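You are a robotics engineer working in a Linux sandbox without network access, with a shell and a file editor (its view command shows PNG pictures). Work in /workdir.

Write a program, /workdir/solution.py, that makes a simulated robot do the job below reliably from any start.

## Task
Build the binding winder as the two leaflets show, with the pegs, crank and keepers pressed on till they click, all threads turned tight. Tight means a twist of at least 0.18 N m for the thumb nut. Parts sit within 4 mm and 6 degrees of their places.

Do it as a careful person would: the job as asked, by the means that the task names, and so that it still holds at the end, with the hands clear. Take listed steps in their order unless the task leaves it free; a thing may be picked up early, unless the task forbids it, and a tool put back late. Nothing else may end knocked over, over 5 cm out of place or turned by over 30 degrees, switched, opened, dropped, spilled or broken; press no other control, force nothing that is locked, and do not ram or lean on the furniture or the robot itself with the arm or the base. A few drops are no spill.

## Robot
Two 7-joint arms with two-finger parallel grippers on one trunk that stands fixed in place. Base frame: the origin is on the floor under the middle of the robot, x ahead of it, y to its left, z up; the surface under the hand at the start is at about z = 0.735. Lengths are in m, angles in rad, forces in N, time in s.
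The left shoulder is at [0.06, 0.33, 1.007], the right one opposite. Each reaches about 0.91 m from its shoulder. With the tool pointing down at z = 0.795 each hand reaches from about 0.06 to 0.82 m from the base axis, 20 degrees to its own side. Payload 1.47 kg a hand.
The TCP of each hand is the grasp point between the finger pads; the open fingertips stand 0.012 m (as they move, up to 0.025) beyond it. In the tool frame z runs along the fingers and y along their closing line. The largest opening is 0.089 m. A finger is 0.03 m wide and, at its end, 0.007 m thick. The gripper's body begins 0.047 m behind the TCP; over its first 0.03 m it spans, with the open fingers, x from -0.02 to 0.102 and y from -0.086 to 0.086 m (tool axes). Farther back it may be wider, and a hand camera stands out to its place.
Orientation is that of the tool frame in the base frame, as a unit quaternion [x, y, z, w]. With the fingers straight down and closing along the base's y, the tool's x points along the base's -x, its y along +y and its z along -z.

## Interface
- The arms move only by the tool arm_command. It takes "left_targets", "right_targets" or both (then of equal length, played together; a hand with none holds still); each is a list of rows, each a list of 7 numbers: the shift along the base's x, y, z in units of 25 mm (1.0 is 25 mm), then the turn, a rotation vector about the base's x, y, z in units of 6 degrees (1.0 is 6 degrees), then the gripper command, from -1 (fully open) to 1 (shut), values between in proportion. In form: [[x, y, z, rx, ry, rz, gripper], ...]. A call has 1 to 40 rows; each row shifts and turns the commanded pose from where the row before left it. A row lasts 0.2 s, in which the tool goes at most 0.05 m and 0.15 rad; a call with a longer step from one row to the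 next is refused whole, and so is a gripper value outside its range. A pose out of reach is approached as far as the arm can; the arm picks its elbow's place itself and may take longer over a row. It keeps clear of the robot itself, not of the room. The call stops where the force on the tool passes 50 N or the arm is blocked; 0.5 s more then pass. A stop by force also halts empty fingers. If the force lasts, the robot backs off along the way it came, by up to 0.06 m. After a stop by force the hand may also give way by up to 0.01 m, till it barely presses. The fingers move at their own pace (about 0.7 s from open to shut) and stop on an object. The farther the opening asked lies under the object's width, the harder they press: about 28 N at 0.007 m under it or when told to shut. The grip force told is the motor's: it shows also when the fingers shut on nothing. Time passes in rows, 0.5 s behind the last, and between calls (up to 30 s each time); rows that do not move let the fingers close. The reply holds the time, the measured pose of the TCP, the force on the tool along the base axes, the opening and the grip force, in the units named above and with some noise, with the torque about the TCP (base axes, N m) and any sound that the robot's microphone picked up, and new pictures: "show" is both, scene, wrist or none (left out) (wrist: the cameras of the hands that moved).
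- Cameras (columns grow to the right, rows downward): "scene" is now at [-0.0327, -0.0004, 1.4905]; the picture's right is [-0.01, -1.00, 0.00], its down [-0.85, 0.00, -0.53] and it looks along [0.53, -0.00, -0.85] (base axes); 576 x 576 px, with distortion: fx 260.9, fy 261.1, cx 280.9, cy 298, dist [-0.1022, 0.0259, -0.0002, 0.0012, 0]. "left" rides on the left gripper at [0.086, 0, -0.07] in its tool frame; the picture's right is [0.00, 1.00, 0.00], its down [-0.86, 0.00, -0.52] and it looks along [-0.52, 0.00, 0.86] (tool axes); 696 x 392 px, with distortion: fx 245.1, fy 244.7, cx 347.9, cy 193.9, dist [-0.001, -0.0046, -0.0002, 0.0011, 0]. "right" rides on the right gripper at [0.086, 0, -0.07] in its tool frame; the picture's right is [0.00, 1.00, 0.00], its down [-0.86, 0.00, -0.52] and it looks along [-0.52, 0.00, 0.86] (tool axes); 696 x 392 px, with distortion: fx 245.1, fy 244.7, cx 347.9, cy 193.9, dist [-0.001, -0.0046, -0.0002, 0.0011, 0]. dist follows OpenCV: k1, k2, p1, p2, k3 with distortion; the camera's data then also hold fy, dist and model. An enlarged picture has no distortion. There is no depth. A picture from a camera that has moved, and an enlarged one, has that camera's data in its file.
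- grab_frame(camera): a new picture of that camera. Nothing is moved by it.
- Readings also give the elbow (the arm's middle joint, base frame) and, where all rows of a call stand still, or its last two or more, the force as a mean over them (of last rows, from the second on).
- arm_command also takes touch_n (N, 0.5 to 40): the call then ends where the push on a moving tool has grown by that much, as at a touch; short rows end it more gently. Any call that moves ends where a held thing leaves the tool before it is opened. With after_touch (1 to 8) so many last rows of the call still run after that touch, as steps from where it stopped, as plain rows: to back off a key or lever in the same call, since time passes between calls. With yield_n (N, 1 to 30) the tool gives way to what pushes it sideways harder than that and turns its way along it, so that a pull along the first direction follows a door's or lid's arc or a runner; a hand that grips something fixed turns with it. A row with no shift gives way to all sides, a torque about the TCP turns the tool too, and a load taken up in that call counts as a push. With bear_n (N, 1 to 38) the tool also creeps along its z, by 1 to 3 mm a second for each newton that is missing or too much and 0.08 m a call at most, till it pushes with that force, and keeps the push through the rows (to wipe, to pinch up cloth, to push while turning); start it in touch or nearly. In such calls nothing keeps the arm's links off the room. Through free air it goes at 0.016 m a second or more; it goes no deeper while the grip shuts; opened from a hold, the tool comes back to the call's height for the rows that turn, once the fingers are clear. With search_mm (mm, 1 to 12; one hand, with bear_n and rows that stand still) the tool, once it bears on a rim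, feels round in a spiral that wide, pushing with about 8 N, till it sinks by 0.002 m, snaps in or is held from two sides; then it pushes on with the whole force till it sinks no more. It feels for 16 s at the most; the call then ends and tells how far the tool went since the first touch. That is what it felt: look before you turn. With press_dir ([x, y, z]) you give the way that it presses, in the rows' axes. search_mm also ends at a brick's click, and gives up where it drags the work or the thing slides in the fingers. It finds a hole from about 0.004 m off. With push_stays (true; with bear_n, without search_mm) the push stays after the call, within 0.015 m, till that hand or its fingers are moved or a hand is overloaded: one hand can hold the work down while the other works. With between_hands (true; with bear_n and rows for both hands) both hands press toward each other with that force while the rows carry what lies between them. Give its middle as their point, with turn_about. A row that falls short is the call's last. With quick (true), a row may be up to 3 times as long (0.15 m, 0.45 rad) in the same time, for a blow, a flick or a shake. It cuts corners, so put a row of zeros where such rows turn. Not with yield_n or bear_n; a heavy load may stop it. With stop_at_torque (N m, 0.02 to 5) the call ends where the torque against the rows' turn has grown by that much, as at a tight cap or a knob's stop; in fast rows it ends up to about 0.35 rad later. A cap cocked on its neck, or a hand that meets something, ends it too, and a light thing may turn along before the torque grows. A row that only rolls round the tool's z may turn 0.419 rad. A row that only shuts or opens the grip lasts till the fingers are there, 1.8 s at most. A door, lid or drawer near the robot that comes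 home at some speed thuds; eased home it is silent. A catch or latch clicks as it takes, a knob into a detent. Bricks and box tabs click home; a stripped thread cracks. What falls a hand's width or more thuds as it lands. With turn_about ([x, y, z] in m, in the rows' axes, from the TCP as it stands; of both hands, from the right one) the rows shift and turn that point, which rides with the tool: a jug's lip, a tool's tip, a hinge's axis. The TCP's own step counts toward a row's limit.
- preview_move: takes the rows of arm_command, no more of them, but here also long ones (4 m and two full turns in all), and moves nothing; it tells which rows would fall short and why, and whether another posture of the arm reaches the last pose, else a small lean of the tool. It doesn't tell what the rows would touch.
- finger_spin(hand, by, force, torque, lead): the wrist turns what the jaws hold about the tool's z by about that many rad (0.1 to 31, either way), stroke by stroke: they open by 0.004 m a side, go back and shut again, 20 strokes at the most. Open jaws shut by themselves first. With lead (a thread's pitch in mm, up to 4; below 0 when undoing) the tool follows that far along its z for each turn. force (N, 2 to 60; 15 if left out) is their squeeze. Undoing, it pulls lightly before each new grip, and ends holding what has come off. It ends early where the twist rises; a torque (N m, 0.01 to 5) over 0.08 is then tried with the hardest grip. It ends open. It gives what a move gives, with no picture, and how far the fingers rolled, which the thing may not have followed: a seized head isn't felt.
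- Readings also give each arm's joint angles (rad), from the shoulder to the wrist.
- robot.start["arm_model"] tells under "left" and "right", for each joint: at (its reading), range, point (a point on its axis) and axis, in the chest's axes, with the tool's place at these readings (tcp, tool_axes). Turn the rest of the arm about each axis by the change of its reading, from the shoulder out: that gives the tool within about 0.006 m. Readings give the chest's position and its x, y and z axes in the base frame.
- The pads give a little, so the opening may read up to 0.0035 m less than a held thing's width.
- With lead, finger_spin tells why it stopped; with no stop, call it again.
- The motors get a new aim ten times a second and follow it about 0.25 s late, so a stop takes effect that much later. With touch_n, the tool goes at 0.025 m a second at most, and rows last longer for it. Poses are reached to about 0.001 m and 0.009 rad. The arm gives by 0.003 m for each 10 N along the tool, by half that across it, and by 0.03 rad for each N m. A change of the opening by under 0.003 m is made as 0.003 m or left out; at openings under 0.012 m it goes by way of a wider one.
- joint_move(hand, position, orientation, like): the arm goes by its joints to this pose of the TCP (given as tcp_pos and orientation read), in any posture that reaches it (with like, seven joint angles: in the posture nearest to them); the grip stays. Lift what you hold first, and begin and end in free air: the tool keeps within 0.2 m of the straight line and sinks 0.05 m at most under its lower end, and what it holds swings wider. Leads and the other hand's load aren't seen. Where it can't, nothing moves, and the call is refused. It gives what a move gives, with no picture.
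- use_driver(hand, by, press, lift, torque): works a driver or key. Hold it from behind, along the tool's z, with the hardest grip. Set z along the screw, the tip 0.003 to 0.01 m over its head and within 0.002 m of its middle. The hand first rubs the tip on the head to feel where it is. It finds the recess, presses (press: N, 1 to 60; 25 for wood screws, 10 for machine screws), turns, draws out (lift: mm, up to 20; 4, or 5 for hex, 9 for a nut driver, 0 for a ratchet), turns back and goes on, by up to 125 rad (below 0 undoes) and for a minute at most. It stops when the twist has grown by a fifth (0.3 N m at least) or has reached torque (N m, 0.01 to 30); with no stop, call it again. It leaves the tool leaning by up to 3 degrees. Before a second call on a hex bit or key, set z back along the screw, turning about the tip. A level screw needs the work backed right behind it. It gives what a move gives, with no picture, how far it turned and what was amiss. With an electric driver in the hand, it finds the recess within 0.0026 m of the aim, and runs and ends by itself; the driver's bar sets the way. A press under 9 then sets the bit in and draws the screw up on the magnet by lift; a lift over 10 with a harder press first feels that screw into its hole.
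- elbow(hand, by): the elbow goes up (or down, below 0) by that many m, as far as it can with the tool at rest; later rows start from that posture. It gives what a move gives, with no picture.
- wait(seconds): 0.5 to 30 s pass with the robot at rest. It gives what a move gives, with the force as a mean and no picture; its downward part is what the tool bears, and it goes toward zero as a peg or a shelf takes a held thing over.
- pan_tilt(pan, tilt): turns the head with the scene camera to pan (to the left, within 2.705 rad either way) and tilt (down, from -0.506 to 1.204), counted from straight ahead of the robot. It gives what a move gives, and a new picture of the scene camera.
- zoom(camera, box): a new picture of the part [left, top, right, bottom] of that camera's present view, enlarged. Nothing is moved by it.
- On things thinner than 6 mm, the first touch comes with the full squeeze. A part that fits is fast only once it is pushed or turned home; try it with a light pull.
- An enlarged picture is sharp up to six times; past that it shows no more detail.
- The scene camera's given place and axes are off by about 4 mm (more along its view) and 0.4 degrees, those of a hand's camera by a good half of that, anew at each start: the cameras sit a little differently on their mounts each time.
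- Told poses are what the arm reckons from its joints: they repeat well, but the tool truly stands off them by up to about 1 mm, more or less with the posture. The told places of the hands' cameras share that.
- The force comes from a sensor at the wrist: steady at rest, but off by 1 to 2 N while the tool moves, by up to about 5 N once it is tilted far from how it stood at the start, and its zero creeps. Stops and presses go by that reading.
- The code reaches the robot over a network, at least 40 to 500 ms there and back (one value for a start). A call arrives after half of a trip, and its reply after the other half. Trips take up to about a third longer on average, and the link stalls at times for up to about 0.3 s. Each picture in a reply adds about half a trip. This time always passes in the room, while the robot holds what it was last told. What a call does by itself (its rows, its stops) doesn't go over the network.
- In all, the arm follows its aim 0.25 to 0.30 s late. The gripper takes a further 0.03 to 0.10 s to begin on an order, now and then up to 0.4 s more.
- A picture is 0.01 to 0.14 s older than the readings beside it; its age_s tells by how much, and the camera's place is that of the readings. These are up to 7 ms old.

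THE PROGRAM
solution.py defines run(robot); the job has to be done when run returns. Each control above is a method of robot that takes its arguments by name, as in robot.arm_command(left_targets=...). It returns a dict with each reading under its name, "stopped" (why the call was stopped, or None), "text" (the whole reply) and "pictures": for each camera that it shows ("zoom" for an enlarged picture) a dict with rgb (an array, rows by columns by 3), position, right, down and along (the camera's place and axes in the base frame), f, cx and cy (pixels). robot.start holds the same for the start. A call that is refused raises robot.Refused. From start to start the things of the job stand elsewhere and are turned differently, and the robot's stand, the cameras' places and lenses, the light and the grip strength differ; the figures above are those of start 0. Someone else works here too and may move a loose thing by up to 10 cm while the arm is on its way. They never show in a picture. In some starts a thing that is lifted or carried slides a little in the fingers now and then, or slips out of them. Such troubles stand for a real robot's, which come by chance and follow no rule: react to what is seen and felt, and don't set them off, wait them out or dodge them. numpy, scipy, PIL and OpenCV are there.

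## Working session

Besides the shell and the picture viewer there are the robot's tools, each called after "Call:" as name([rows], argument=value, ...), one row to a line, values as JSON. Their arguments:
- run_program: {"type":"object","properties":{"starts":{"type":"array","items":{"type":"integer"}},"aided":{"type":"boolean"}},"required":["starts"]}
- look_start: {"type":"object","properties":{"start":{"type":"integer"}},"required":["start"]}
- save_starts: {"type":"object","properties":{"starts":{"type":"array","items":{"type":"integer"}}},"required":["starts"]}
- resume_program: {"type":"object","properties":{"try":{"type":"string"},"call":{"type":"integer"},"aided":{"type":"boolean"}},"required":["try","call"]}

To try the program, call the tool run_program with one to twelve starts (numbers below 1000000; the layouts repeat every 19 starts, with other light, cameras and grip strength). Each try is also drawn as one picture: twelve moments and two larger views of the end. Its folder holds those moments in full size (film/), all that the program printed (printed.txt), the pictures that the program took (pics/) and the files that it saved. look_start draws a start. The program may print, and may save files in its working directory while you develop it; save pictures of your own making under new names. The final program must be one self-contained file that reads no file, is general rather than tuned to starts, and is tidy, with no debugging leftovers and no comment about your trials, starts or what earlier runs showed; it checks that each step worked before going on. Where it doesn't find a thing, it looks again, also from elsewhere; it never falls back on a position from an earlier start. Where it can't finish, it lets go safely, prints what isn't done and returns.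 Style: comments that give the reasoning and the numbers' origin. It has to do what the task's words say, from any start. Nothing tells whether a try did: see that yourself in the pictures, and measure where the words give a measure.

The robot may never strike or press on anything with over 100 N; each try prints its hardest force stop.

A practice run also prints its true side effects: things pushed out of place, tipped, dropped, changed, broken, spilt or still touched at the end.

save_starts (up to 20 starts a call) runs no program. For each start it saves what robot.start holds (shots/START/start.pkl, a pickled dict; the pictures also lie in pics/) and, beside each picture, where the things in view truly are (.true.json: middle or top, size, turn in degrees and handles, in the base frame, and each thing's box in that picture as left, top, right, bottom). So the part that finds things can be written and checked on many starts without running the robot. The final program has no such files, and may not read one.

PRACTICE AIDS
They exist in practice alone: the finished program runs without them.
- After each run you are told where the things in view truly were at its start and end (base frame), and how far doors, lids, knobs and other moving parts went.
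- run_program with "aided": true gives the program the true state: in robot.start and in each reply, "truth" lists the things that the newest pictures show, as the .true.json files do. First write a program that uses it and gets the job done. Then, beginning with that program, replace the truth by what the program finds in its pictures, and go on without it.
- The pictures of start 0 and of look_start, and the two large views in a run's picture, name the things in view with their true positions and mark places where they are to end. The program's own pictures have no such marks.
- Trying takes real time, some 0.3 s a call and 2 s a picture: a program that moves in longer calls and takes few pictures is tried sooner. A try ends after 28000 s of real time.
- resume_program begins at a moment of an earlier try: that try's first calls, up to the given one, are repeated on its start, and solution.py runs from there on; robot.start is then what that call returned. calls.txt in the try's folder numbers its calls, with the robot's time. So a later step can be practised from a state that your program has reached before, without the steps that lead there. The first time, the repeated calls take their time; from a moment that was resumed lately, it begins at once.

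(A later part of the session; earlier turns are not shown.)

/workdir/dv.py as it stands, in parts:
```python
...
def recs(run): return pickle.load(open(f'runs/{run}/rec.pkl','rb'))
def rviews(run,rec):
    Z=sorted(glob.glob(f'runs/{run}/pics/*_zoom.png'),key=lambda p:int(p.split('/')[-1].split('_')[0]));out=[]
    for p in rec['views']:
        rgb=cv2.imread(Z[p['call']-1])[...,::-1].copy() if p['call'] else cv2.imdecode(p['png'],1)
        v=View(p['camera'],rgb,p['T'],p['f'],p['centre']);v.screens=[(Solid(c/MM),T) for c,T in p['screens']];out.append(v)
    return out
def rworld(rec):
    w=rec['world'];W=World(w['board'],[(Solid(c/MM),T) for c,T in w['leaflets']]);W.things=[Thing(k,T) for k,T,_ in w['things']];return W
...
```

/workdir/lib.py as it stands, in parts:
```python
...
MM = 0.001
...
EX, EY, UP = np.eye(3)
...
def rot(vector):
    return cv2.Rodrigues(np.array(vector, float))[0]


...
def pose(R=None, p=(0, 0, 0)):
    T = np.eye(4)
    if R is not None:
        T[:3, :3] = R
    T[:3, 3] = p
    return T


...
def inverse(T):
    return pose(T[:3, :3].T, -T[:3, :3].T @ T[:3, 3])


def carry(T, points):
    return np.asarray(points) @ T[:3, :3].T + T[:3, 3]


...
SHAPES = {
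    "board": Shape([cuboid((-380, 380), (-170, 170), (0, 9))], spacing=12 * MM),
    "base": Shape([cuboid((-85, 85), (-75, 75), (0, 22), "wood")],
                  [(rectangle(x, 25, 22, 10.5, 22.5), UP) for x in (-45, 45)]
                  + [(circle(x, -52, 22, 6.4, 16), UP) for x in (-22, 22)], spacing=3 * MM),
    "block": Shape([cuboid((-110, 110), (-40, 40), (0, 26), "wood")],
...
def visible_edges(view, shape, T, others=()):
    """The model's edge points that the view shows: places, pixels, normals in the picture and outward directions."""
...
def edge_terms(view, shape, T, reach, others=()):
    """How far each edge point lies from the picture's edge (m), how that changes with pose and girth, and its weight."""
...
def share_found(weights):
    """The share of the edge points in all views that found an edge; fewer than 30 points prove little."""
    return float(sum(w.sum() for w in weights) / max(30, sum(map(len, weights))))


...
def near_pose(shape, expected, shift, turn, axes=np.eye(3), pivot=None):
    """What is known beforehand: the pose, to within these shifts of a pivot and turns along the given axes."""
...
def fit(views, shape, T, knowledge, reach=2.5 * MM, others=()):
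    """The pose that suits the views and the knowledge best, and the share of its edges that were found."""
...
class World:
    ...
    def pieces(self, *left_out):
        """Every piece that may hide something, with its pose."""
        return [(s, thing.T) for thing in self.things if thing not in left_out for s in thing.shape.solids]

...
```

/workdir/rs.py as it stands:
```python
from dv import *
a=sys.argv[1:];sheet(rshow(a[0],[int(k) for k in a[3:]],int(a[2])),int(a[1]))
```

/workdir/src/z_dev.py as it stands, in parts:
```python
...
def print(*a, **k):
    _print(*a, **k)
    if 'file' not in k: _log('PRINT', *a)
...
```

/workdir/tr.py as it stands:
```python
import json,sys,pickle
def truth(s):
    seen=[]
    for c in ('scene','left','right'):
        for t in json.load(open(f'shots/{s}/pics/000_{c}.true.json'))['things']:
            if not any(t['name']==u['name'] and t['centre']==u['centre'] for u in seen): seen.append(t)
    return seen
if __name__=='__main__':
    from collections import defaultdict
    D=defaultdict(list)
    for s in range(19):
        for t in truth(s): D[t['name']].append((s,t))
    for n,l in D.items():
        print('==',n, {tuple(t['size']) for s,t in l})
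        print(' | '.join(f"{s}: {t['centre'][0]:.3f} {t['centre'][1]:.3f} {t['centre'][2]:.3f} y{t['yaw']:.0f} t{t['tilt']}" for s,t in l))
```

```bash
cd /workdir && cat src/f_world.py
```

```text
# ---------------------------------------------------------------------------------------------
# What is where
# ---------------------------------------------------------------------------------------------

FLATS = ("base", "block")       # these stay where they are, and the other parts go on them


class Thing:
    """A part.  Its pose is kept relative to its carrier, if it has one: a hand, or the part on which it has its seat."""

    def __init__(self, kind, T):
        self.kind, self.carrier, self.seat, self.offset = kind, None, None, T

    @property
    def shape(self):
        return SHAPES[self.kind]

    @property
    def T(self):
        return self.offset if self.carrier is None else self.carrier.T @ self.offset

    @T.setter
    def T(self, T):
        self.offset = T if self.carrier is None else inverse(self.carrier.T) @ T

    @property
    def middle(self):
        return carry(self.T, self.shape.centre)

    @property
    def corners(self):
        return carry(self.T, self.shape.corners)

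    def rides_on(self, other):
        return self.carrier is other or (isinstance(self.carrier, Thing) and self.carrier.rides_on(other))

    def put(self, T, hand=None, seat=None):
        self.carrier, self.seat = seat.carrier if seat else hand, seat
        self.T = T


class World:
    def __init__(self, board, leaflets):
        self.board, self.leaflets, self.things = board, leaflets, []
        self.doubts = []        # (kind, place) for each time that a part seemed to lie somewhere and could not be had

    def all(self, kind):
        return [thing for thing in self.things if thing.kind == kind]

    def loose(self):
        return [thing for thing in self.things if thing.carrier is None and thing.kind not in FLATS]

    def pieces(self, *left_out):
        """Every piece that may hide something, with its pose."""
        return [(s, thing.T) for thing in self.things if thing not in left_out for s in thing.shape.solids]

    def table(self):
        """Corners of the table top as far back as the leaflets: 1.25 m wide, the board near its front."""
        return carry(self.board, rectangle(0, 0.13, 0, 0.585, 0.32))

    def floor(self, points, kind=None):
        """Height of what lies under the points: table, board, or the top of the base or block."""
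        height = np.full(len(points), TABLE_Z)
        flats = [thing for thing in self.things if thing.kind in FLATS and kind not in FLATS]
        for T, shape in [(self.board, SHAPES["board"])] + [(thing.T, thing.shape) for thing in flats]:
            size = shape.corners.max(0)
            top = T[2, 3] + size[2]
            # What stands beside a thing and seems to reach into it by a few millimetres does not lie on it.
            beside = points[:, 2].min() < top - 6 * MM
            over = (np.abs(carry(inverse(T), points)[:, :2]) < size[:2] - 3 * MM * beside).all(1)
            if shape is not SHAPES["board"]:
                over &= points[:, 2] > top - 5 * MM
            height[over] = np.maximum(height[over], top)
        return height

    def settled(self, kind, T):
        """The pose lowered or raised until the part touches what is under it."""
        skin = carry(T, SHAPES[kind].skin)
        return shifted(T, -UP * (skin[:, 2] - self.floor(skin, kind)).min())

    def at_edge(self, kind, T):
        """The outward directions of those edges of the board that run under the part."""
        local = carry(inverse(self.board) @ T, SHAPES[kind].corners)
        return [self.board[:3, k] * side for k, half in ((0, 0.38), (1, 0.17)) for side in (-1, 1)
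                if (side * local[:, k]).min() - 6 * MM < half < (side * local[:, k]).max() + 6 * MM]

    def resting(self, kind, tilt):
        """Knowledge for a fit: the part lies on something, within this tilt of a way in which it can lie."""
        def knowledge(T):
            expected = shifted(levelled(kind, T)[0], self.settled(kind, T)[:3, 3] - T[:3, 3])
            return near_pose(SHAPES[kind], expected, (0.02, 0.02, (0.25 + tilt) * MM), (tilt, tilt, 0.5))(T)
        return knowledge

    def fit_resting(self, views, kind, T, reach, others=()):
        """Poses of a loose part near T, level and aslant, each with the share of its edges that were found."""
        shape = SHAPES[kind]
        fits = [fit(views, shape, levelled(kind, T)[0], self.resting(kind, 0.005), reach, others)]
        starts, middle = [] if kind in FLATS else [T], carry(fits[0][0], shape.centre)
        if shape.radius < 0.05:
            starts += [turned(fits[0][0], rot(np.cross(UP, outward) * a * DEG), middle)
                       for outward in self.at_edge(kind, T) for a in (15, 33)]
        return fits + [fit(views, shape, start, self.resting(kind, 0.3), reach, others) for start in starts]

    def overlaps(self, kind, T):
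        """Whether the part would lie well inside another."""
        skin = carry(T, SHAPES[kind].skin[::3])
        return any(solid.gap(carry(inverse(thing.T), skin)).min() < -4 * MM for thing in self.things
                   if norm(thing.middle - T[:3, 3]) < thing.shape.radius + 2 * SHAPES[kind].radius
                   for solid in thing.shape.solids)

    def oddity(self, kind, T):
        """A pose that is seldom seen has to fit better by this much to be believed."""
        level, usual = levelled(kind, T)
        slant = norm(rotvec(level[:3, :3] @ T[:3, :3].T))
        return 0.1 * (not usual) + min(1, slant / (3 * DEG)) * (0.03 if self.at_edge(kind, T) else 0.12)


def nearest_twin(kind, T, expected):
    """Of the poses in which the part looks as it does at T, the one that is turned least from the expected one."""
    twins = [T @ twin for twin in [np.eye(4), *TWINS.get(kind, [])]]
    if kind in ROUND:
        between = [P[:3, :3].T @ expected[:3, :3] for P in twins]
        twins = [P @ spin(np.arctan2(R[1, 0] - R[0, 1], R[0, 0] + R[1, 1])) for P, R in zip(twins, between)]
    return max(twins, key=lambda P: np.sum(P[:3, :3] * expected[:3, :3]))


def distance(kind, T, other):
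    """How far the part's farthest corner moves between two poses."""
    corners = SHAPES[kind].corners
    return np.linalg.norm(carry(nearest_twin(kind, T, other), corners) - carry(other, corners), axis=1).max()


def steadiest(kind, fits):
    """The best of some fits.  The farther one lies from the first, the better it has to be."""
    return max(fits, key=lambda fitted: fitted[1] - min(0.12, 15 * distance(kind, fitted[0], fits[0][0])))


def levelled(kind, T):
    """The pose turned into the nearest way in which the part can lie, and whether that is its usual way."""
    up = T[2, :3]
    sides = [(S[:3, :3] @ side, k) for k, side in enumerate(RESTS[kind]) for S in [np.eye(4), *TWINS.get(kind, [])]]
    if kind in ROUND:
        sides = [(heading(np.arctan2(up[1], up[0])) * np.hypot(*side[:2]) + UP * side[2], k) for side, k in sides]
    side, k = max(sides, key=lambda s: s[0] @ up)
    usual = k == 0 or kind == "reel" or (kind == "crank" and k == 1)
    return turned(T, swing(T[:3, :3] @ side, UP), carry(T, SHAPES[kind].centre)), usual


# ---------------------------------------------------------------------------------------------
# Finding the parts by colour and outline
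# ---------------------------------------------------------------------------------------------

class Colours:
    """For each colour a map of the view: 1 where it shows, -1 on bare board or table, 0 where nothing can be told."""

    def __init__(self, view, world):
        self.view = view
        self.open = view.cover([world.table()]) & ~view.cover(
            [carry(T, solid.corners) for solid, T in world.leaflets + view.screens])
        logs = np.log(cv2.GaussianBlur(view.rgb.astype(np.float32), (0, 0), 1) + 8)
        on_board = view.cover([carry(world.board, SHAPES["board"].corners)])
        # Board and table are grey: they give the white balance.  Parts differ from them by over 0.25 in hue.
        tint = logs[..., ::2] - logs[..., 1:2]
        grey = self.open & (np.abs(tint).max(2) < 0.25)
        if grey.sum() < 200:
            grey = np.ones_like(grey)
        red, blue = np.moveaxis(tint - np.median(tint[grey][::7], 0), 2, 0)
        # The table is 0.6 brighter than the board (in logarithms); soft shadows go with a wide median.
        light = logs[..., 1] + 0.6 * on_board
        light -= np.median(light[grey][::7])
        coarse = np.clip(np.where(grey, light, 0)[::6, ::6] * 60 + 160, 0, 255).astype(np.uint8)
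        window = int(np.clip(0.11 / view.pixel_size(view.on_plane(view.centre, BOARD_Z)) / 12, 3, 40)) * 2 + 1
        light -= (cv2.resize(cv2.medianBlur(coarse, window), light.shape[::-1]).astype(np.float32) - 160) / 60
        coloured = np.hypot(red, blue) > 0.22
        hue = np.arctan2(blue, red) / DEG
        masks = {name: coloured & (low < hue) & (hue <= high) for name, low, high in (
            ("pink", 12, 70), ("red", -17, 12), ("brown", -56, -17), ("wood", -70, -45), ("gold", -110, -66))}
        masks["teal"] = red < -0.25
        masks["brown"] &= (hue > -49) | (light < 0)
        dark = np.clip(-(light + 0.22) / 0.1, -1, 1)
        self.maps = {name: np.where(mask, 1, np.where(coloured | (dark == 1), -0.3, -1)) for name, mask in masks.items()}
        # The shade beside the leaflets is as dark as a black part.
        shade = view.cover([carry(T, solid.corners * (1.2, 1, 1)) for solid, T in world.leaflets])
        self.maps["black"] = np.where(coloured, -0.3, dark) * ~shade
        self.maps = {name: (values * self.open).astype(np.float32) for name, values in self.maps.items()}

    def strike_out(self, shape, T):
        """Take a known part's own colours off the maps.  Dark wood in shade may pass for black."""
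        for solid in shape.solids:
            if solid.colour:
                covered = cv2.dilate(self.view.cover([carry(T, solid.corners)]).astype(np.uint8), np.ones((5, 5)))
                for colour in [solid.colour] + ["black"] * (solid.colour == "brown"):
                    np.minimum(self.maps[colour], np.where(covered, -0.2, 1), out=self.maps[colour])

    def silhouettes(self, shape, T, scale):
        """Small masks of the shape, one for each colour; their middle is where the shape's middle shows."""
        middle = carry(T, shape.centre)
        half = int(1.35 * shape.radius / self.view.pixel_size(middle) * scale) + 4
        pixel, masks = self.view.project(middle), {}
        for solid in shape.solids:
            if solid.colour:
                points = ((self.view.project(carry(T, solid.corners)) - pixel) * scale + half) * 16
                mask = masks.setdefault(solid.colour, np.zeros((2 * half + 1,) * 2, np.uint8))
                cv2.fillConvexPoly(mask, cv2.convexHull(points.astype(np.int32)), 1, shift=4)
        return masks, half

    def agreement(self, shape, T, scale=None, around=0):
        """How well the colours suit the shape (1 at best), at its place or shifted by up to so many small pixels."""
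        scale = scale or min(1, 24 * self.view.pixel_size(carry(T, shape.centre)) / shape.radius)
        masks, half = self.silhouettes(shape, T, scale)
        corner = self.view.project(carry(T, shape.centre)) * scale - half - around
        total, area = 0, max(1, sum(int(mask.sum()) for mask in masks.values()))
        for colour, mask in masks.items():
            patch = cv2.warpAffine(self.maps[colour], np.c_[np.eye(2) * scale, -corner], (2 * (half + around) + 1,) * 2)
            rim = cv2.dilate(mask, np.ones((7, 7))) - cv2.dilate(mask, np.ones((3, 3)))
            total = total + cv2.matchTemplate(patch, mask.astype(np.float32), cv2.TM_CCORR) \
                - cv2.matchTemplate(np.maximum(patch, 0), rim.astype(np.float32), cv2.TM_CCORR)
        return total / area

    def guesses(self, world, kind):
        """Rough poses of this kind of part, from every patch of its main colour."""
        view, shape = self.view, SHAPES[kind]
        colour = next(solid.colour for solid in shape.solids if solid.colour)
        patches = cv2.morphologyEx((self.maps[colour] > 0.5).astype(np.uint8), cv2.MORPH_OPEN, np.ones((3, 3)))
        count, labels, boxes, _ = cv2.connectedComponentsWithStats(cv2.dilate(patches, np.ones((5, 5))))
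        # The stoutest patches first: shadows along edges are long but thin.
        stoutness = np.zeros(count)
        np.maximum.at(stoutness, labels[patches > 0], cv2.distanceTransform(patches, cv2.DIST_L2, 3)[patches > 0])
        for left, top, width, height, area in boxes[1:][np.argsort(-stoutness[1:])[:8]].tolist():
            pixel = np.array([left + width / 2, top + height / 2])
            size = view.pixel_size(view.on_plane(pixel, BOARD_Z))
            if area * size ** 2 < 0.12 * shape.radius ** 2:
                continue
            scale = min(1, 20 * size / shape.radius)
            around, found = int(max(width, height) * scale / 2) + 6, []
            for side, up in enumerate(RESTS[kind]):
                still = kind in ROUND and abs(up[2]) > 0.99
                for yaw in np.arange(0, 1 if still else 360, 12) * DEG:
                    R = rot(UP * yaw) @ swing(up, UP)
                    rise = (R @ shape.centre)[2] - (shape.corners @ R[2]).min()
                    T = pose(R, view.on_plane(pixel, BOARD_Z + rise) - R @ shape.centre)
                    merits = self.agreement(shape, T, scale, around)
                    for _ in range(2):
                        _, merit, _, place = cv2.minMaxLoc(merits)
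                        found.append((merit, side, R, rise, pixel + (np.array(place) - around) / scale))
                        cv2.circle(merits, place, 10, -1, -1)
            kept = []
            for merit, side, R, rise, where in sorted(found, key=lambda f: -f[0]):
                alike = [k for k in kept if norm(k[0] - where) * size < 0.5 * shape.radius]
                same_side = [k for k in alike if k[1] == side]
                if merit < max([0.12] + [k[3] - 0.3 for k in alike]) or len(alike) > 5 or len(same_side) > 2 or any(
                        norm(rotvec(k[2] @ S[:3, :3] @ R.T)) < 20 * DEG
                        for k in same_side for S in [np.eye(4), *TWINS.get(kind, [])]):
                    continue
                kept.append((where, side, R, merit))
                floors = world.floor(view.on_plane(where, BOARD_Z + rise) + circle(0, 0, 0.1, 12 * MM, 8), kind)
                for z in {*floors, min(floors.min(), BOARD_Z)}:
                    yield pose(R, view.on_plane(where, z + rise) - R @ shape.centre)

    def rating(self, world, kind, T, share):
        """One figure for how believable a pose is: by its edges, its colours, and how much it accounts for."""
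        shape = SHAPES[kind]
        agreement = float(self.agreement(shape, T)[0, 0])
        if agreement < 0.15 or share < 0.35 or world.overlaps(kind, T):
            return 0
        length = len(visible_edges(self.view, shape, T)[0]) * shape.spacing
        doubts = sum(other == kind and norm(place - carry(T, shape.centre)) < 0.02 for other, place in world.doubts)
        return share + agreement + 0.2 * np.log(max(length, MM) / 0.2) - world.oddity(kind, T) - 0.15 * min(doubts, 3)


def find_parts(view, world, kinds, expected=None):
    """The parts of these kinds (one for each entry) that the view shows and the world lacks; they are added to it.

    A pose that is expected is tried as well, and what is found close to it is believed more readily.
    """
    colours, missing, candidates, found = Colours(view, world), list(kinds), [], []
    for thing in world.things:
        colours.strike_out(thing.shape, thing.T)
    for kind in dict.fromkeys(kinds):
        shape, guesses = SHAPES[kind], list(colours.guesses(world, kind))
        if expected is not None:
            guesses += [expected, slide_onto_edges(view, shape, expected, 8 * MM, world.pieces())]
        for guess in guesses:
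            others = world.pieces() if expected is not None else ()
            candidates += [(kind, *f) for f in world.fit_resting([view], kind, guess, 3 * MM + 0.05 * shape.radius, others)]

    def rating(kind, T, share):
        if expected is None or distance(kind, T, expected) > 6 * MM:
            return colours.rating(world, kind, T, share)
        surprise = max(0, world.oddity(kind, T) - world.oddity(kind, expected))
        return max(colours.rating(world, kind, T, share), share + 0.15 - surprise) + 0.05

    while missing:
        rated = sorted(((rating(*c), c) for c in candidates if c[0] in missing), key=lambda r: -r[0])
        candidates = [candidate for merit, candidate in rated if merit > 0.8]
        if not candidates:
            break
        kind, T, _ = candidates.pop(0)
        found.append(Thing(kind, T))
        world.things.append(found[-1])
        missing.remove(kind)
        colours.strike_out(SHAPES[kind], T)
    return found
```

```bash
cd /workdir && python rs.py 024_start71 3 460 65 66 68 && cat src/d_edges.py
```

```text
# ---------------------------------------------------------------------------------------------
# Measuring: a model's edges are laid onto the edges in the pictures
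# ---------------------------------------------------------------------------------------------

def visible_edges(view, shape, T, others=()):
    """The model's edge points that the view shows: places, pixels, normals in the picture and outward directions."""
    eye = view.T[:3, 3]
    local_eye = carry(inverse(T), eye)
    one, two = (((shape.points - local_eye) * side).sum(1) < 0 for side in shape.sides)
    index = np.nonzero((one != two) | (shape.sharp & one))[0]
    places = carry(T, shape.points[index])
    pixels = view.project(places)
    shown = view.contains(pixels, 4)
    for solid in shape.solids:
        shown &= ~solid.hides(local_eye, shape.points[index], -0.1 * MM)
    middle = carry(T, shape.centre)
    for solid, S in [*others, *view.screens]:
        centre = carry(S, solid.centre)
        if norm(np.cross(centre - eye, unit(middle - eye))) < solid.radius + shape.radius:
            back = inverse(S)
            shown &= ~solid.hides(carry(back, eye), carry(back, places), 0.8 * MM)
    run = view.project(places + shape.tangents[index] @ T[:3, :3].T * MM) - pixels
    normals = run[:, ::-1] * (1, -1) / np.maximum(np.linalg.norm(run, axis=1, keepdims=True), 1e-9)
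    return places[shown], pixels[shown], normals[shown], shape.outward[index[shown]] @ T[:3, :3].T


def contrast_across(view, level, pixels, normals, steps):
    """How fast the colour changes along each normal, at these steps from its pixel."""
    steps = np.r_[steps[0] - 1, steps, steps[-1] + 1]
    line = pixels[:, None] / 2 ** level + normals[:, None] * steps[:, None]
    beside = (normals[:, ::-1] * (1.5, -1.5))[:, None]
    profile = sum(cv2.remap(view.level(level), (line + k * beside).astype(np.float32), None, cv2.INTER_LINEAR,
                            borderMode=cv2.BORDER_REPLICATE) for k in (-1, 0, 1)) / 3
    return np.linalg.norm(profile[:, 2:] - profile[:, :-2], axis=2)


def edgeness(contrast):
    """0 for grain and soft shadows, near 1 for a clear edge (a change of 12 % over two pixels gives 0.5)."""
    return contrast ** 2 / (contrast ** 2 + 0.12 ** 2)


def edge_terms(view, shape, T, reach, others=()):
    """How far each edge point lies from the picture's edge (m), how that changes with pose and girth, and its weight."""
    places, pixels, normals, outward = visible_edges(view, shape, T, others)
    if len(places) < 8:
        return np.zeros(0), np.zeros((0, 7)), np.zeros(0)
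    middle = carry(T, shape.centre)
    span = max(reach / view.pixel_size(middle), 1.2)
    level = int(np.clip(np.log2(span / 2), 0, 3))
    span /= 2 ** level
    steps = np.arange(-int(2 * span) - 2, int(2 * span) + 3, dtype=float)
    contrast = contrast_across(view, level, pixels, normals, steps)
    before, here, after = contrast[:, :-2], contrast[:, 1:-1], contrast[:, 2:]
    peaks = (here >= before) & (here > after)
    offsets = steps[1:-1] + np.where(peaks, 0.5 * (after - before) / np.maximum(2 * here - before - after, 1e-6), 0)
    merit = peaks * edgeness(here) * np.exp(-0.5 * (offsets / span) ** 2)
    best = np.arange(len(places)), merit.argmax(1)
    local = (places - view.T[:3, 3]) @ view.T[:3, :3]
    across = np.c_[normals, -(normals * local[:, :2]).sum(1) / local[:, 2]] @ view.T[:3, :3].T
    slopes = np.c_[across, np.cross(places - middle, across), (across * outward).sum(1)]
    return offsets[best] * 2 ** level * local[:, 2] / view.f, slopes, merit[best]


def edge_information(view, shape, T, reach, others=()):
    """Normal equations of one view, and for each of the model's edge points how clearly it found an edge."""
    misses, slopes, weights = edge_terms(view, shape, T, reach, others)
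    if not len(misses):
        return np.zeros((6, 6)), np.zeros(6), weights
    # Neighbouring points err alike, so a view counts as 40 independent ones at the most.
    noise = max(0.3 * reach, 0.6 * view.pixel_size(carry(T, shape.centre)), 0.2 * MM)
    weighted = slopes.T * weights * min(1, 40 / len(misses)) / noise ** 2
    matrix, pull = weighted @ slopes, weighted @ misses
    # Blur and rounded edges make a part look some 0.2 mm thinner or thicker, which must not pass for distance.
    girth = matrix[:6, 6] / (matrix[6, 6] + 1 / (0.2 * MM) ** 2)
    matrix, pull = matrix[:6, :6] - np.outer(girth, matrix[6, :6]), pull[:6] - girth * pull[6]
    # However sharp the view, the place it was taken from is known to 0.2 mm and 0.05 degrees at best.
    trust = np.linalg.inv(np.eye(6) + matrix * np.repeat([0.2 * MM, 0.05 * DEG], 3) ** 2)
    return trust @ matrix, trust @ pull, weights


def share_found(weights):
    """The share of the edge points in all views that found an edge; fewer than 30 points prove little."""
    return float(sum(w.sum() for w in weights) / max(30, sum(map(len, weights))))


def nudged(T, step, about):
    return shifted(turned(T, rot(step[3:]), about), step[:3])


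def near_pose(shape, expected, shift, turn, axes=np.eye(3), pivot=None):
    """What is known beforehand: the pose, to within these shifts of a pivot and turns along the given axes."""
    frame = np.kron(np.eye(2), axes)
    matrix = frame @ np.diag(1 / np.r_[np.ones(3) * shift, np.ones(3) * turn] ** 2) @ frame.T
    pivot = shape.centre if pivot is None else pivot

    def knowledge(T):
        back = np.r_[carry(expected, pivot) - carry(T, pivot), rotvec(expected[:3, :3] @ T[:3, :3].T)]
        lever = np.eye(6)
        lever[:3, 3:] = np.cross(np.eye(3), T[:3, :3] @ (pivot - shape.centre)).T
        return lever.T @ matrix @ lever, lever.T @ matrix @ back
    return knowledge


def slide_onto_edges(view, shape, T, reach, others=(), normal=UP):
    """Shift the model within a plane to where most of its edges meet edges of the picture."""
    _, pixels, normals, _ = visible_edges(view, shape, T, others)
    if len(pixels) < 8:
        return T
    middle = carry(T, shape.centre)
    span = reach / view.pixel_size(middle)
    level = int(np.clip(np.log2(span / 8), 0, 3))
    n = int(span / 2 ** level) + 1
    edges = edgeness(contrast_across(view, level, pixels, normals, np.arange(-n - 1, n + 2, dtype=float)))
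    shifts = np.array([s for s in itertools.product(range(-n, n + 1), repeat=2) if np.hypot(*s) <= n])
    columns = np.round(shifts @ normals.T).astype(int) + n + 1
    merit = edges[np.arange(len(pixels)), columns].mean(1) * (1 - 0.15 * (shifts ** 2).sum(1) / n ** 2)
    pixel = view.project(middle) + shifts[merit.argmax()] * 2 ** level
    ray = view.T[:3, :3] @ np.r_[(pixel - view.centre) / view.f, 1]
    if abs(unit(ray) @ normal) < 0.4:
        normal = ray
    return shifted(T, view.T[:3, 3] + ray * ((middle - view.T[:3, 3]) @ normal) / (ray @ normal) - middle)


def fit(views, shape, T, knowledge, reach=2.5 * MM, others=()):
    """The pose that suits the views and the knowledge best, and the share of its edges that were found."""
    finest = max(0.35 * MM, min(view.pixel_size(carry(T, shape.centre)) for view in views))
    for stage in [*np.geomspace(max(reach, finest), finest, 9), finest, finest, finest]:
        terms = [edge_information(view, shape, T, stage, others) for view in views]
        matrix, pull = knowledge(T)
        step = np.linalg.solve(matrix + sum(t[0] for t in terms), pull + sum(t[1] for t in terms))
        T = nudged(T, step, carry(T, shape.centre))
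    return T, share_found([t[2] for t in terms])


def redness(views, points):
    """The share of the points that show red in the views."""
    pixels = [np.round(view.project(points)).astype(int) for view in views]
    rgb = np.vstack([view.rgb[tuple(at[view.contains(at)].T[::-1])] for view, at in zip(views, pixels)])
    return (rgb[:, 0] > 1.7 * rgb[:, 1:].max(1)).sum() / (len(points) * len(views))


def best_fit(fits):
    return max(fits, key=lambda fitted: fitted[1])


def calibrate(views, things, shift, turn, first=np.zeros(3)):
    """The error of a camera's mount, from things given as (shape, pose, knowledge) that its views show.

    Returns the correction in the camera's axes, the things' poses and the share of edges that were found.
    """
    error, poses, size = np.r_[first, 0, 0, 0], [T for _, T, _ in things], 6 + 6 * len(things)
    finest = max(0.35 * MM, views[0].pixel_size(poses[0][:3, 3]))
    for stage in [*np.geomspace(2 * shift, finest, 12), finest, finest]:
        matrix, pull, found = np.zeros((size, size)), np.zeros(size), []
        matrix[:6, :6] = np.diag(1 / np.repeat([shift, turn], 3) ** 2)
        pull[:6] = -matrix[:6, :6] @ error
        for k, ((shape, _, knowledge), T) in enumerate(zip(things, poses)):
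            own = np.eye(6, size, 6 + 6 * k)
            terms = [(own, *knowledge(T))]
            for view in views:
                view.T = view.told @ pose(rot(error[3:]), error[:3])
                # To the picture, a move of the camera is the opposite move of the thing.
                R, lever = view.T[:3, :3], carry(T, shape.centre) - view.T[:3, 3]
                both = own.copy()
                both[:, :6] = -np.block([[R, np.cross(R.T, lever).T], [np.zeros((3, 3)), R]])
                *equations, weights = edge_information(view, shape, T, stage)
                terms.append((both, *equations))
                found.append(weights)
            matrix += sum(J.T @ m @ J for J, m, _ in terms)
            pull += sum(J.T @ p for J, _, p in terms)
        step = np.linalg.solve(matrix, pull).reshape(-1, 6)
        error += step[0]
        poses = [nudged(T, s, carry(T, shape.centre)) for (shape, _, _), T, s in zip(things, poses, step[1:])]
    return pose(rot(error[3:]), error[:3]), poses, share_found(found)
```

View /workdir/v/a.png

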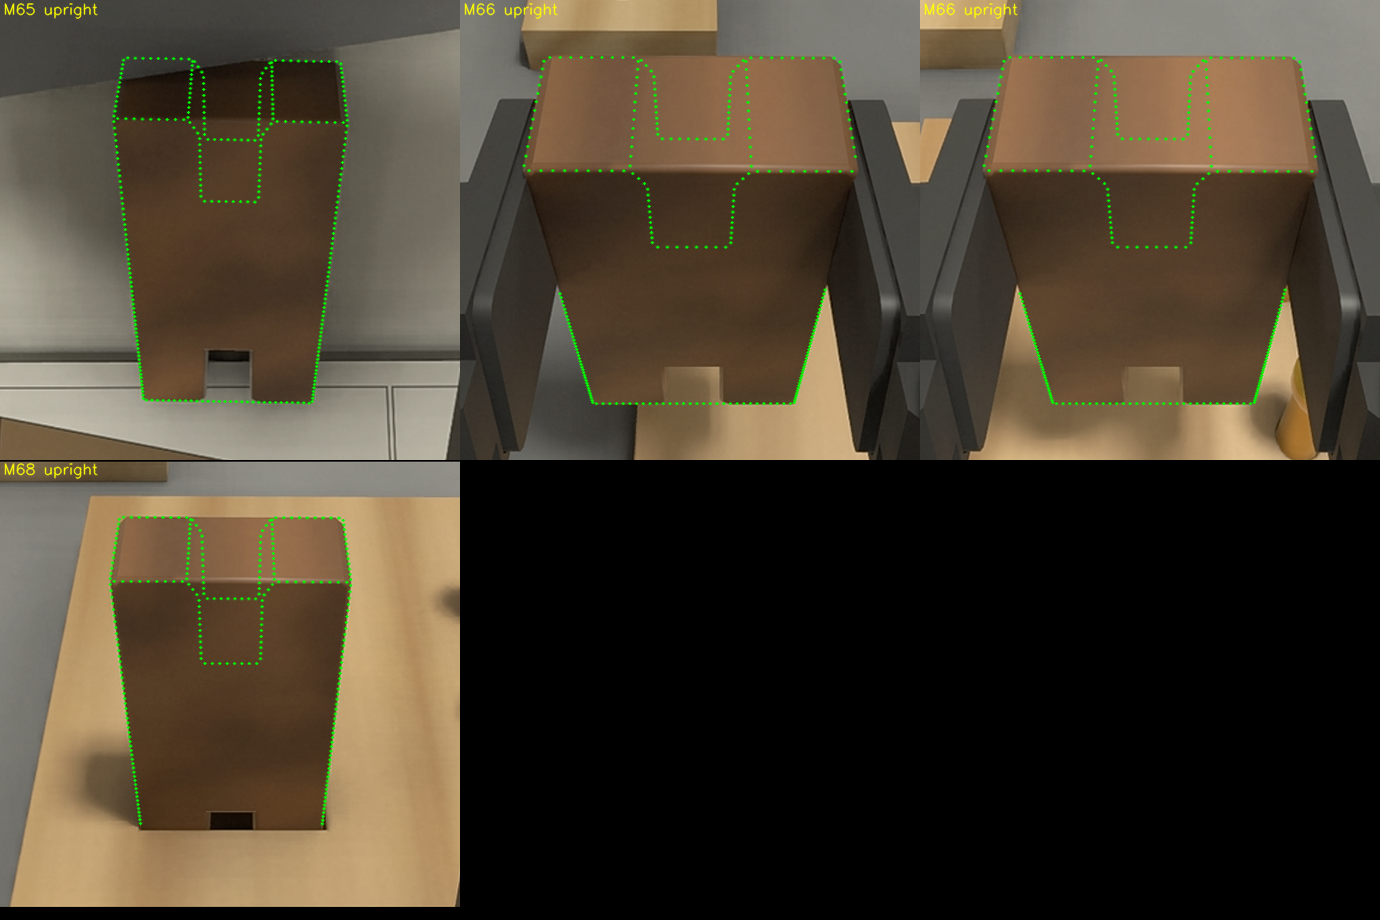

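```bash
cd /workdir && cat dv.py | sed -n 36,70p; cat src/z_dev.py | sed -n 1,121p | grep -n "def \|rec" | head -40; ls runs | grep -v "^00\|^01[0-7]" | tr '\n' ' '
```

```text
    B,L,TH=D[l];W=World(B,L);W.things=[Thing(k,T) for k,T in TH];return W
LAYOUTS=[0,1,2,4,5,6,7,8,9,10,11,12,14,15,16,18]
def describe(r):
    T=r.path[1];return f"{r.hand[0]} w{r.width*1000:.0f} tilt{angle_between(T[:3,2],-UP)/DEG:.0f} az{np.arctan2(T[1,2],T[0,2])/DEG:.0f} c{r.cost:.1f}"+(f" short{r.short*1000:.0f}" if r.short else "")+(" narrow" if r.opening-r.width<.01 else "")
import glob,json
def recs(run): return pickle.load(open(f'runs/{run}/rec.pkl','rb'))
def rviews(run,rec):
    Z=sorted(glob.glob(f'runs/{run}/pics/*_zoom.png'),key=lambda p:int(p.split('/')[-1].split('_')[0]));out=[]
    for p in rec['views']:
        rgb=cv2.imread(Z[p['call']-1])[...,::-1].copy() if p['call'] else cv2.imdecode(p['png'],1)
        v=View(p['camera'],rgb,p['T'],p['f'],p['centre']);v.screens=[(Solid(c/MM),T) for c,T in p['screens']];out.append(v)
    return out
def rworld(rec):
    w=rec['world'];W=World(w['board'],[(Solid(c/MM),T) for c,T in w['leaflets']]);W.things=[Thing(k,T) for k,T,_ in w['things']];return W
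def rshow(run,ks,size=300,gain=1.3,pad=1.3):
    R=recs(run);ims=[]
    for k in ks:
        r=R[k];W=rworld(r);oth=() if r['name']=='measure_load' else W.pieces(W.things[r['index']])
        for v in rviews(run,r):
            sh=SHAPES[r['kind']];px=v.project(carry(r['after'],sh.centre))
            if v.contains(px,-100): ims.append(label(overlay(v,[(sh,r['after'],oth)],size,pad,gain),f"M{k} {r['kind']}"))
    return ims
import types,zlib
def ck(run,k):
    """the Builder as it was before step k"""
    import lib
    M=sys.modules['ckmod']=types.ModuleType('ckmod')
    for c in ('Builder','Rig','Hand','World','Thing','Seat','Solid'): setattr(M,c,getattr(lib,c))
    return pickle.loads(zlib.decompress(pickle.load(open(f'runs/{run}/ck{k}.pkl','rb'))[1]))
5:_LOG = open("log.txt", "w"); _T0 = time.time(); _S = {"n": 0, "t": 0, "truth": {}, "rec": []}
9:np.set_printoptions(precision=1, suppress=True, linewidth=200)
10:def _log(*a): print(f"{_S['n']:4d} {_S['t']:6.1f}", *a, file=_LOG, flush=True)
12:def print(*a, **k):
16:def _rig_call(self, control, **a):
32:def _rig_zoom(self, *a):
36:def _in_frame(self, T):
39:def _pack(v):
42:def _snap(w): return dict(board=w.board, leaflets=[(s.corners, T) for s, T in w.leaflets], things=[(t.kind, t.T, t.carrier is not None) for t in w.things])
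43:def _truth(thing):
50:def fit(*a, **k):
52:def _share(T):
55:def _watch(name, thing_of, views_of):
57:    def outer(self, *a):
59:        rec = dict(name=name, n=_S['n'], kind=thing.kind, before=before, offset=off, world=_snap(self.world), index=self.world.things.index(thing), views=[_pack(v) for v in views_of(*a)], truth=_S['truth'])
60:        if name == 'measure_standing': rec['seat'] = (thing.seat.T, thing.seat.carrier.T, a[2:])
61:        if name == 'measure_load': rec['width'] = a[1].width
66:            d = inverse(off) @ thing.offset; rec.update(after=P.copy(), ok=ok); _S['rec'].append(rec)
70:            _log(f" M{len(_S['rec']) - 1}", name, thing.kind, '' if ok is None else ok, f"share {sh:.2f} moved {mv * 1000} turn {rotvec(d[:3, :3]) / DEG} {seat} {time.time() - t0:.0f}s", _truth(thing))
76:def _describe(r):
79:def _h_plan(self, things, seat):
80:    t0 = time.time(); _S['rec'].append(dict(name='plan', n=_S['n'], kind=seat.kind, world=_snap(self.world))); r = _plan(self, things, seat)
81:    _log(f"PLAN M{len(_S['rec']) - 1}", seat.kind, _describe(r[1]), '->', _describe(r[2]), 'seat' if r[2].seat else 'stopover', f"{time.time() - t0:.0f}s real {time.time() - _T0:.0f}"); return r
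83:def _announce(cls, name):
85:    def outer(self, *a):
89:        if name.startswith('calibrate'): _log('     ', {k: (C[:3, 3] * 1000, rotvec(C[:3, :3]) / DEG * 10) for k, C in self.rig.corrections.items()})
96:def _checkpoint(k, step):
97:    def outer(b, *a):
103:        _log(f'STEP {k}', _NAMES[k], 'real', round(time.time() - _T0)); pickle.dump(_S['rec'], open('rec.pkl', 'wb'))
110:def run(robot):
121:        _log('END real', round(time.time() - _T0)); pickle.dump(_S['rec'], open('rec.pkl', 'wb'))
018_start0 018_start1 018_start3 019_start10 019_start2 019_start3 019_start4 019_start5 019_start9 020_start3 021_start6 022_start33 022_start38 022_start39 022_start44 022_start45 022_start46 022_start49 022_start50 022_start51 022_start53 022_start54 022_start55 023_start56 023_start57 023_start58 023_start59 023_start60 023_start64 023_start69 023_start70 024_start61 024_start62 024_start63 024_start67 024_start68 024_start71 024_start72 024_start74 
```

```bash
cd /workdir && cat > t42.py <<'E'
# end-for-end test: share of the recorded pose against the reversed one
from dv import *
import collections
REV={k:pose(rot(EX*np.pi),(0,0,h*MM)) for k,h in (('upright',91.7),('peg',63),('keeper',19.85))}
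out=collections.defaultdict(list)
for run in sorted(glob.glob('runs/02[234]_*')):
    run=run.split('/')[1]
    try: R=recs(run)
    except Exception: continue
    for k,r in enumerate(R):
        if r['name']=='plan' or r['kind'] not in sys.argv[1:] or 'after' not in r or r.get('ok') is False: continue
        V=rviews(run,r);W=rworld(r);sh=SHAPES[r['kind']]
        oth=() if r['name']=='measure_load' else W.pieces(W.things[r['index']])
        T=r['after']
        if r['name']=='measure_standing': V=V[-1:]
        s=[fit(V,sh,P,near_pose(sh,P,MM,0.02),1.5*MM,oth)[1] for P in (T,T@REV[r['kind']])]
        out[r['kind'],r['name'],V[0].camera=='scene'].append((round(s[0]-s[1],2),round(s[0],2),run[4:],k))
for key,v in out.items():
    v.sort();print(key,len(v),'median',v[len(v)//2][0],[x for x in v[:6]])
E
OMP_NUM_THREADS=1 timeout 560 python t42.py upright > o1.txt 2>&1 &
OMP_NUM_THREADS=1 timeout 560 python t42.py peg keeper > o2.txt 2>&1; wait; cat o1.txt o2.txt
```

```text
('upright', 'refind', False) 65 median -0.01 [(-0.2, 0.58, 'start71', 65), (-0.09, 0.45, 'start56', 72), (-0.08, 0.69, 'start68', 83), (-0.08, 0.71, 'start49', 72), (-0.07, 0.64, 'start46', 114), (-0.07, 0.68, 'start69', 63)]
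('upright', 'measure_load', False) 62 median 0.01 [(-0.26, 0.51, 'start71', 66), (-0.12, 0.65, 'start62', 69), (-0.05, 0.51, 'start62', 73), (-0.05, 0.7, 'start67', 89), (-0.04, 0.69, 'start68', 84), (-0.04, 0.77, 'start74', 71)]
('upright', 'measure_standing', False) 129 median -0.03 [(-0.34, 0.58, 'start71', 68), (-0.18, 0.67, 'start72', 89), (-0.14, 0.59, 'start62', 97), (-0.14, 0.68, 'start69', 102), (-0.11, 0.66, 'start63', 84), (-0.1, 0.62, 'start72', 102)]
('peg', 'refind', False) 113 median 0.21 [(0.08, 0.73, 'start64', 95), (0.08, 0.78, 'start64', 92), (0.09, 0.61, 'start67', 73), (0.1, 0.77, 'start70', 56), (0.11, 0.63, 'start46', 101), (0.11, 0.68, 'start63', 44)]
('peg', 'measure_load', False) 86 median 0.32 [(0.07, 0.78, 'start46', 104), (0.11, 0.68, 'start38', 56), (0.11, 0.73, 'start64', 78), (0.11, 0.74, 'start58', 53), (0.15, 0.76, 'start58', 45), (0.16, 0.75, 'start54', 63)]
('peg', 'measure_standing', False) 156 median 0.22 [(0.08, 0.58, 'start50', 52), (0.1, 0.77, 'start59', 51), (0.1, 0.81, 'start62', 51), (0.1, 0.83, 'start57', 63), (0.11, 0.54, 'start56', 54), (0.12, 0.57, 'start50', 53)]
('keeper', 'refind', False) 50 median 0.57 [(0.17, 0.63, 'start33', 119), (0.18, 0.63, 'start39', 94), (0.22, 0.7, 'start58', 101), (0.27, 0.42, 'start39', 151), (0.28, 0.64, 'start54', 97), (0.34, 0.85, 'start39', 98)]
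('keeper', 'measure_load', False) 39 median 0.67 [(0.21, 0.71, 'start33', 132), (0.32, 0.7, 'start64', 131), (0.46, 0.62, 'start60', 100), (0.54, 0.89, 'start44', 131), (0.55, 0.85, 'start56', 101), (0.59, 0.95, 'start63', 82)]
('keeper', 'measure_standing', False) 113 median 0.5 [(0.07, 0.7, 'start49', 94), (0.09, 0.67, 'start49', 93), (0.19, 0.55, 'start39', 112), (0.19, 0.78, 'start68', 104), (0.21, 0.79, 'start68', 105), (0.21, 0.79, 'start70', 110)]
```

```bash
cd /workdir && cat > t43.py <<'E'
from dv import *
import collections
REV=pose(rot(EX*np.pi),(0,0,91.7*MM));sh=SHAPES['upright']
def slot_shows(views,T,others=()):
    weights=[]
    for view in views:
        local=carry(inverse(T),visible_edges(view,sh,T,others)[0])
        found=edge_terms(view,sh,T,0.8*MM,others)[2]
        if len(found): weights.append(found[(abs(local[:,1])<7*MM)&(local[:,2]>0.06)&(local[:,2]<0.089)])
    return share_found(weights),sum(map(len,weights))
out=collections.defaultdict(list)
for run in sorted(glob.glob('runs/02[234]_*')):
    run=run.split('/')[1]
    try: R=recs(run)
    except Exception: continue
    for k,r in enumerate(R):
        if r['name']=='plan' or r['kind']!='upright' or 'after' not in r or r.get('ok') is False: continue
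        V=rviews(run,r);W=rworld(r)
        oth=() if r['name']=='measure_load' else W.pieces(W.things[r['index']])
        T=r['after']
        if r['name']=='measure_standing': V=V[-1:]
        (a,n),(b,m)=[slot_shows(V,P,oth) for P in (T,T@REV)]
        out[r['name']].append((round(a-b,2),round(a,2),n,round(b,2),m,run[9:],k))
for key,v in out.items():
    v.sort();print(key,len(v),'median',v[len(v)//2]);print('  ',*v[:12],sep='\n   ')
E
OMP_NUM_THREADS=1 timeout 560 python t43.py
```

```text
refind 65 median (0.72, 0.77, 64, 0.05, 46, '60', 71)
  
   (-0.82, 0.03, 64, 0.85, 50, '71', 65)
   (-0.16, 0.0, 0, 0.16, 8, '33', 95)
   (-0.14, 0.0, 0, 0.14, 6, '33', 99)
   (-0.13, 0.0, 0, 0.13, 4, '33', 93)
   (-0.13, 0.0, 0, 0.13, 4, '33', 97)
   (0.12, 0.12, 4, 0.0, 0, '33', 101)
   (0.13, 0.13, 4, 0.0, 0, '33', 89)
   (0.13, 0.13, 4, 0.0, 0, '71', 70)
   (0.37, 0.37, 14, 0.0, 0, '74', 70)
   (0.4, 0.4, 14, 0.0, 0, '70', 74)
   (0.42, 0.42, 16, 0.0, 0, '55', 72)
   (0.45, 0.45, 16, 0.0, 0, '44', 71)
measure_load 62 median (0.31, 0.31, 10, 0.0, 0, '71', 71)
  
   (-0.73, 0.02, 128, 0.76, 80, '71', 66)
   (0.0, 0.0, 0, 0.0, 0, '33', 105)
   (0.0, 0.0, 0, 0.0, 0, '38', 67)
   (0.0, 0.0, 0, 0.0, 0, '38', 72)
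   (0.0, 0.0, 0, 0.0, 0, '44', 67)
   (0.0, 0.0, 0, 0.0, 0, '44', 72)
   (0.0, 0.0, 0, 0.0, 0, '46', 115)
   (0.0, 0.0, 0, 0.0, 0, '50', 69)
   (0.0, 0.0, 0, 0.0, 0, '53', 70)
   (0.0, 0.0, 0, 0.0, 0, '54', 82)
   (0.0, 0.0, 0, 0.0, 0, '55', 68)
   (0.0, 0.0, 0, 0.0, 0, '56', 68)
measure_standing 129 median (0.63, 0.63, 23, 0.0, 0, '72', 89)
  
   (-0.37, 0.0, 0, 0.37, 12, '60', 95)
   (-0.35, 0.0, 0, 0.35, 12, '63', 87)
   (-0.33, 0.0, 0, 0.33, 12, '69', 105)
   (-0.31, 0.0, 0, 0.31, 12, '44', 126)
   (-0.29, 0.02, 64, 0.31, 12, '71', 68)
   (-0.28, 0.02, 1, 0.3, 12, '64', 153)
   (-0.2, 0.0, 0, 0.2, 12, '68', 103)
   (-0.16, 0.0, 0, 0.16, 7, '70', 98)
   (-0.16, 0.02, 1, 0.18, 7, '63', 97)
   (-0.15, 0.0, 0, 0.15, 7, '67', 108)
   (-0.14, 0.0, 0, 0.14, 12, '49', 92)
   (-0.02, 0.22, 7, 0.23, 8, '64', 138)
```

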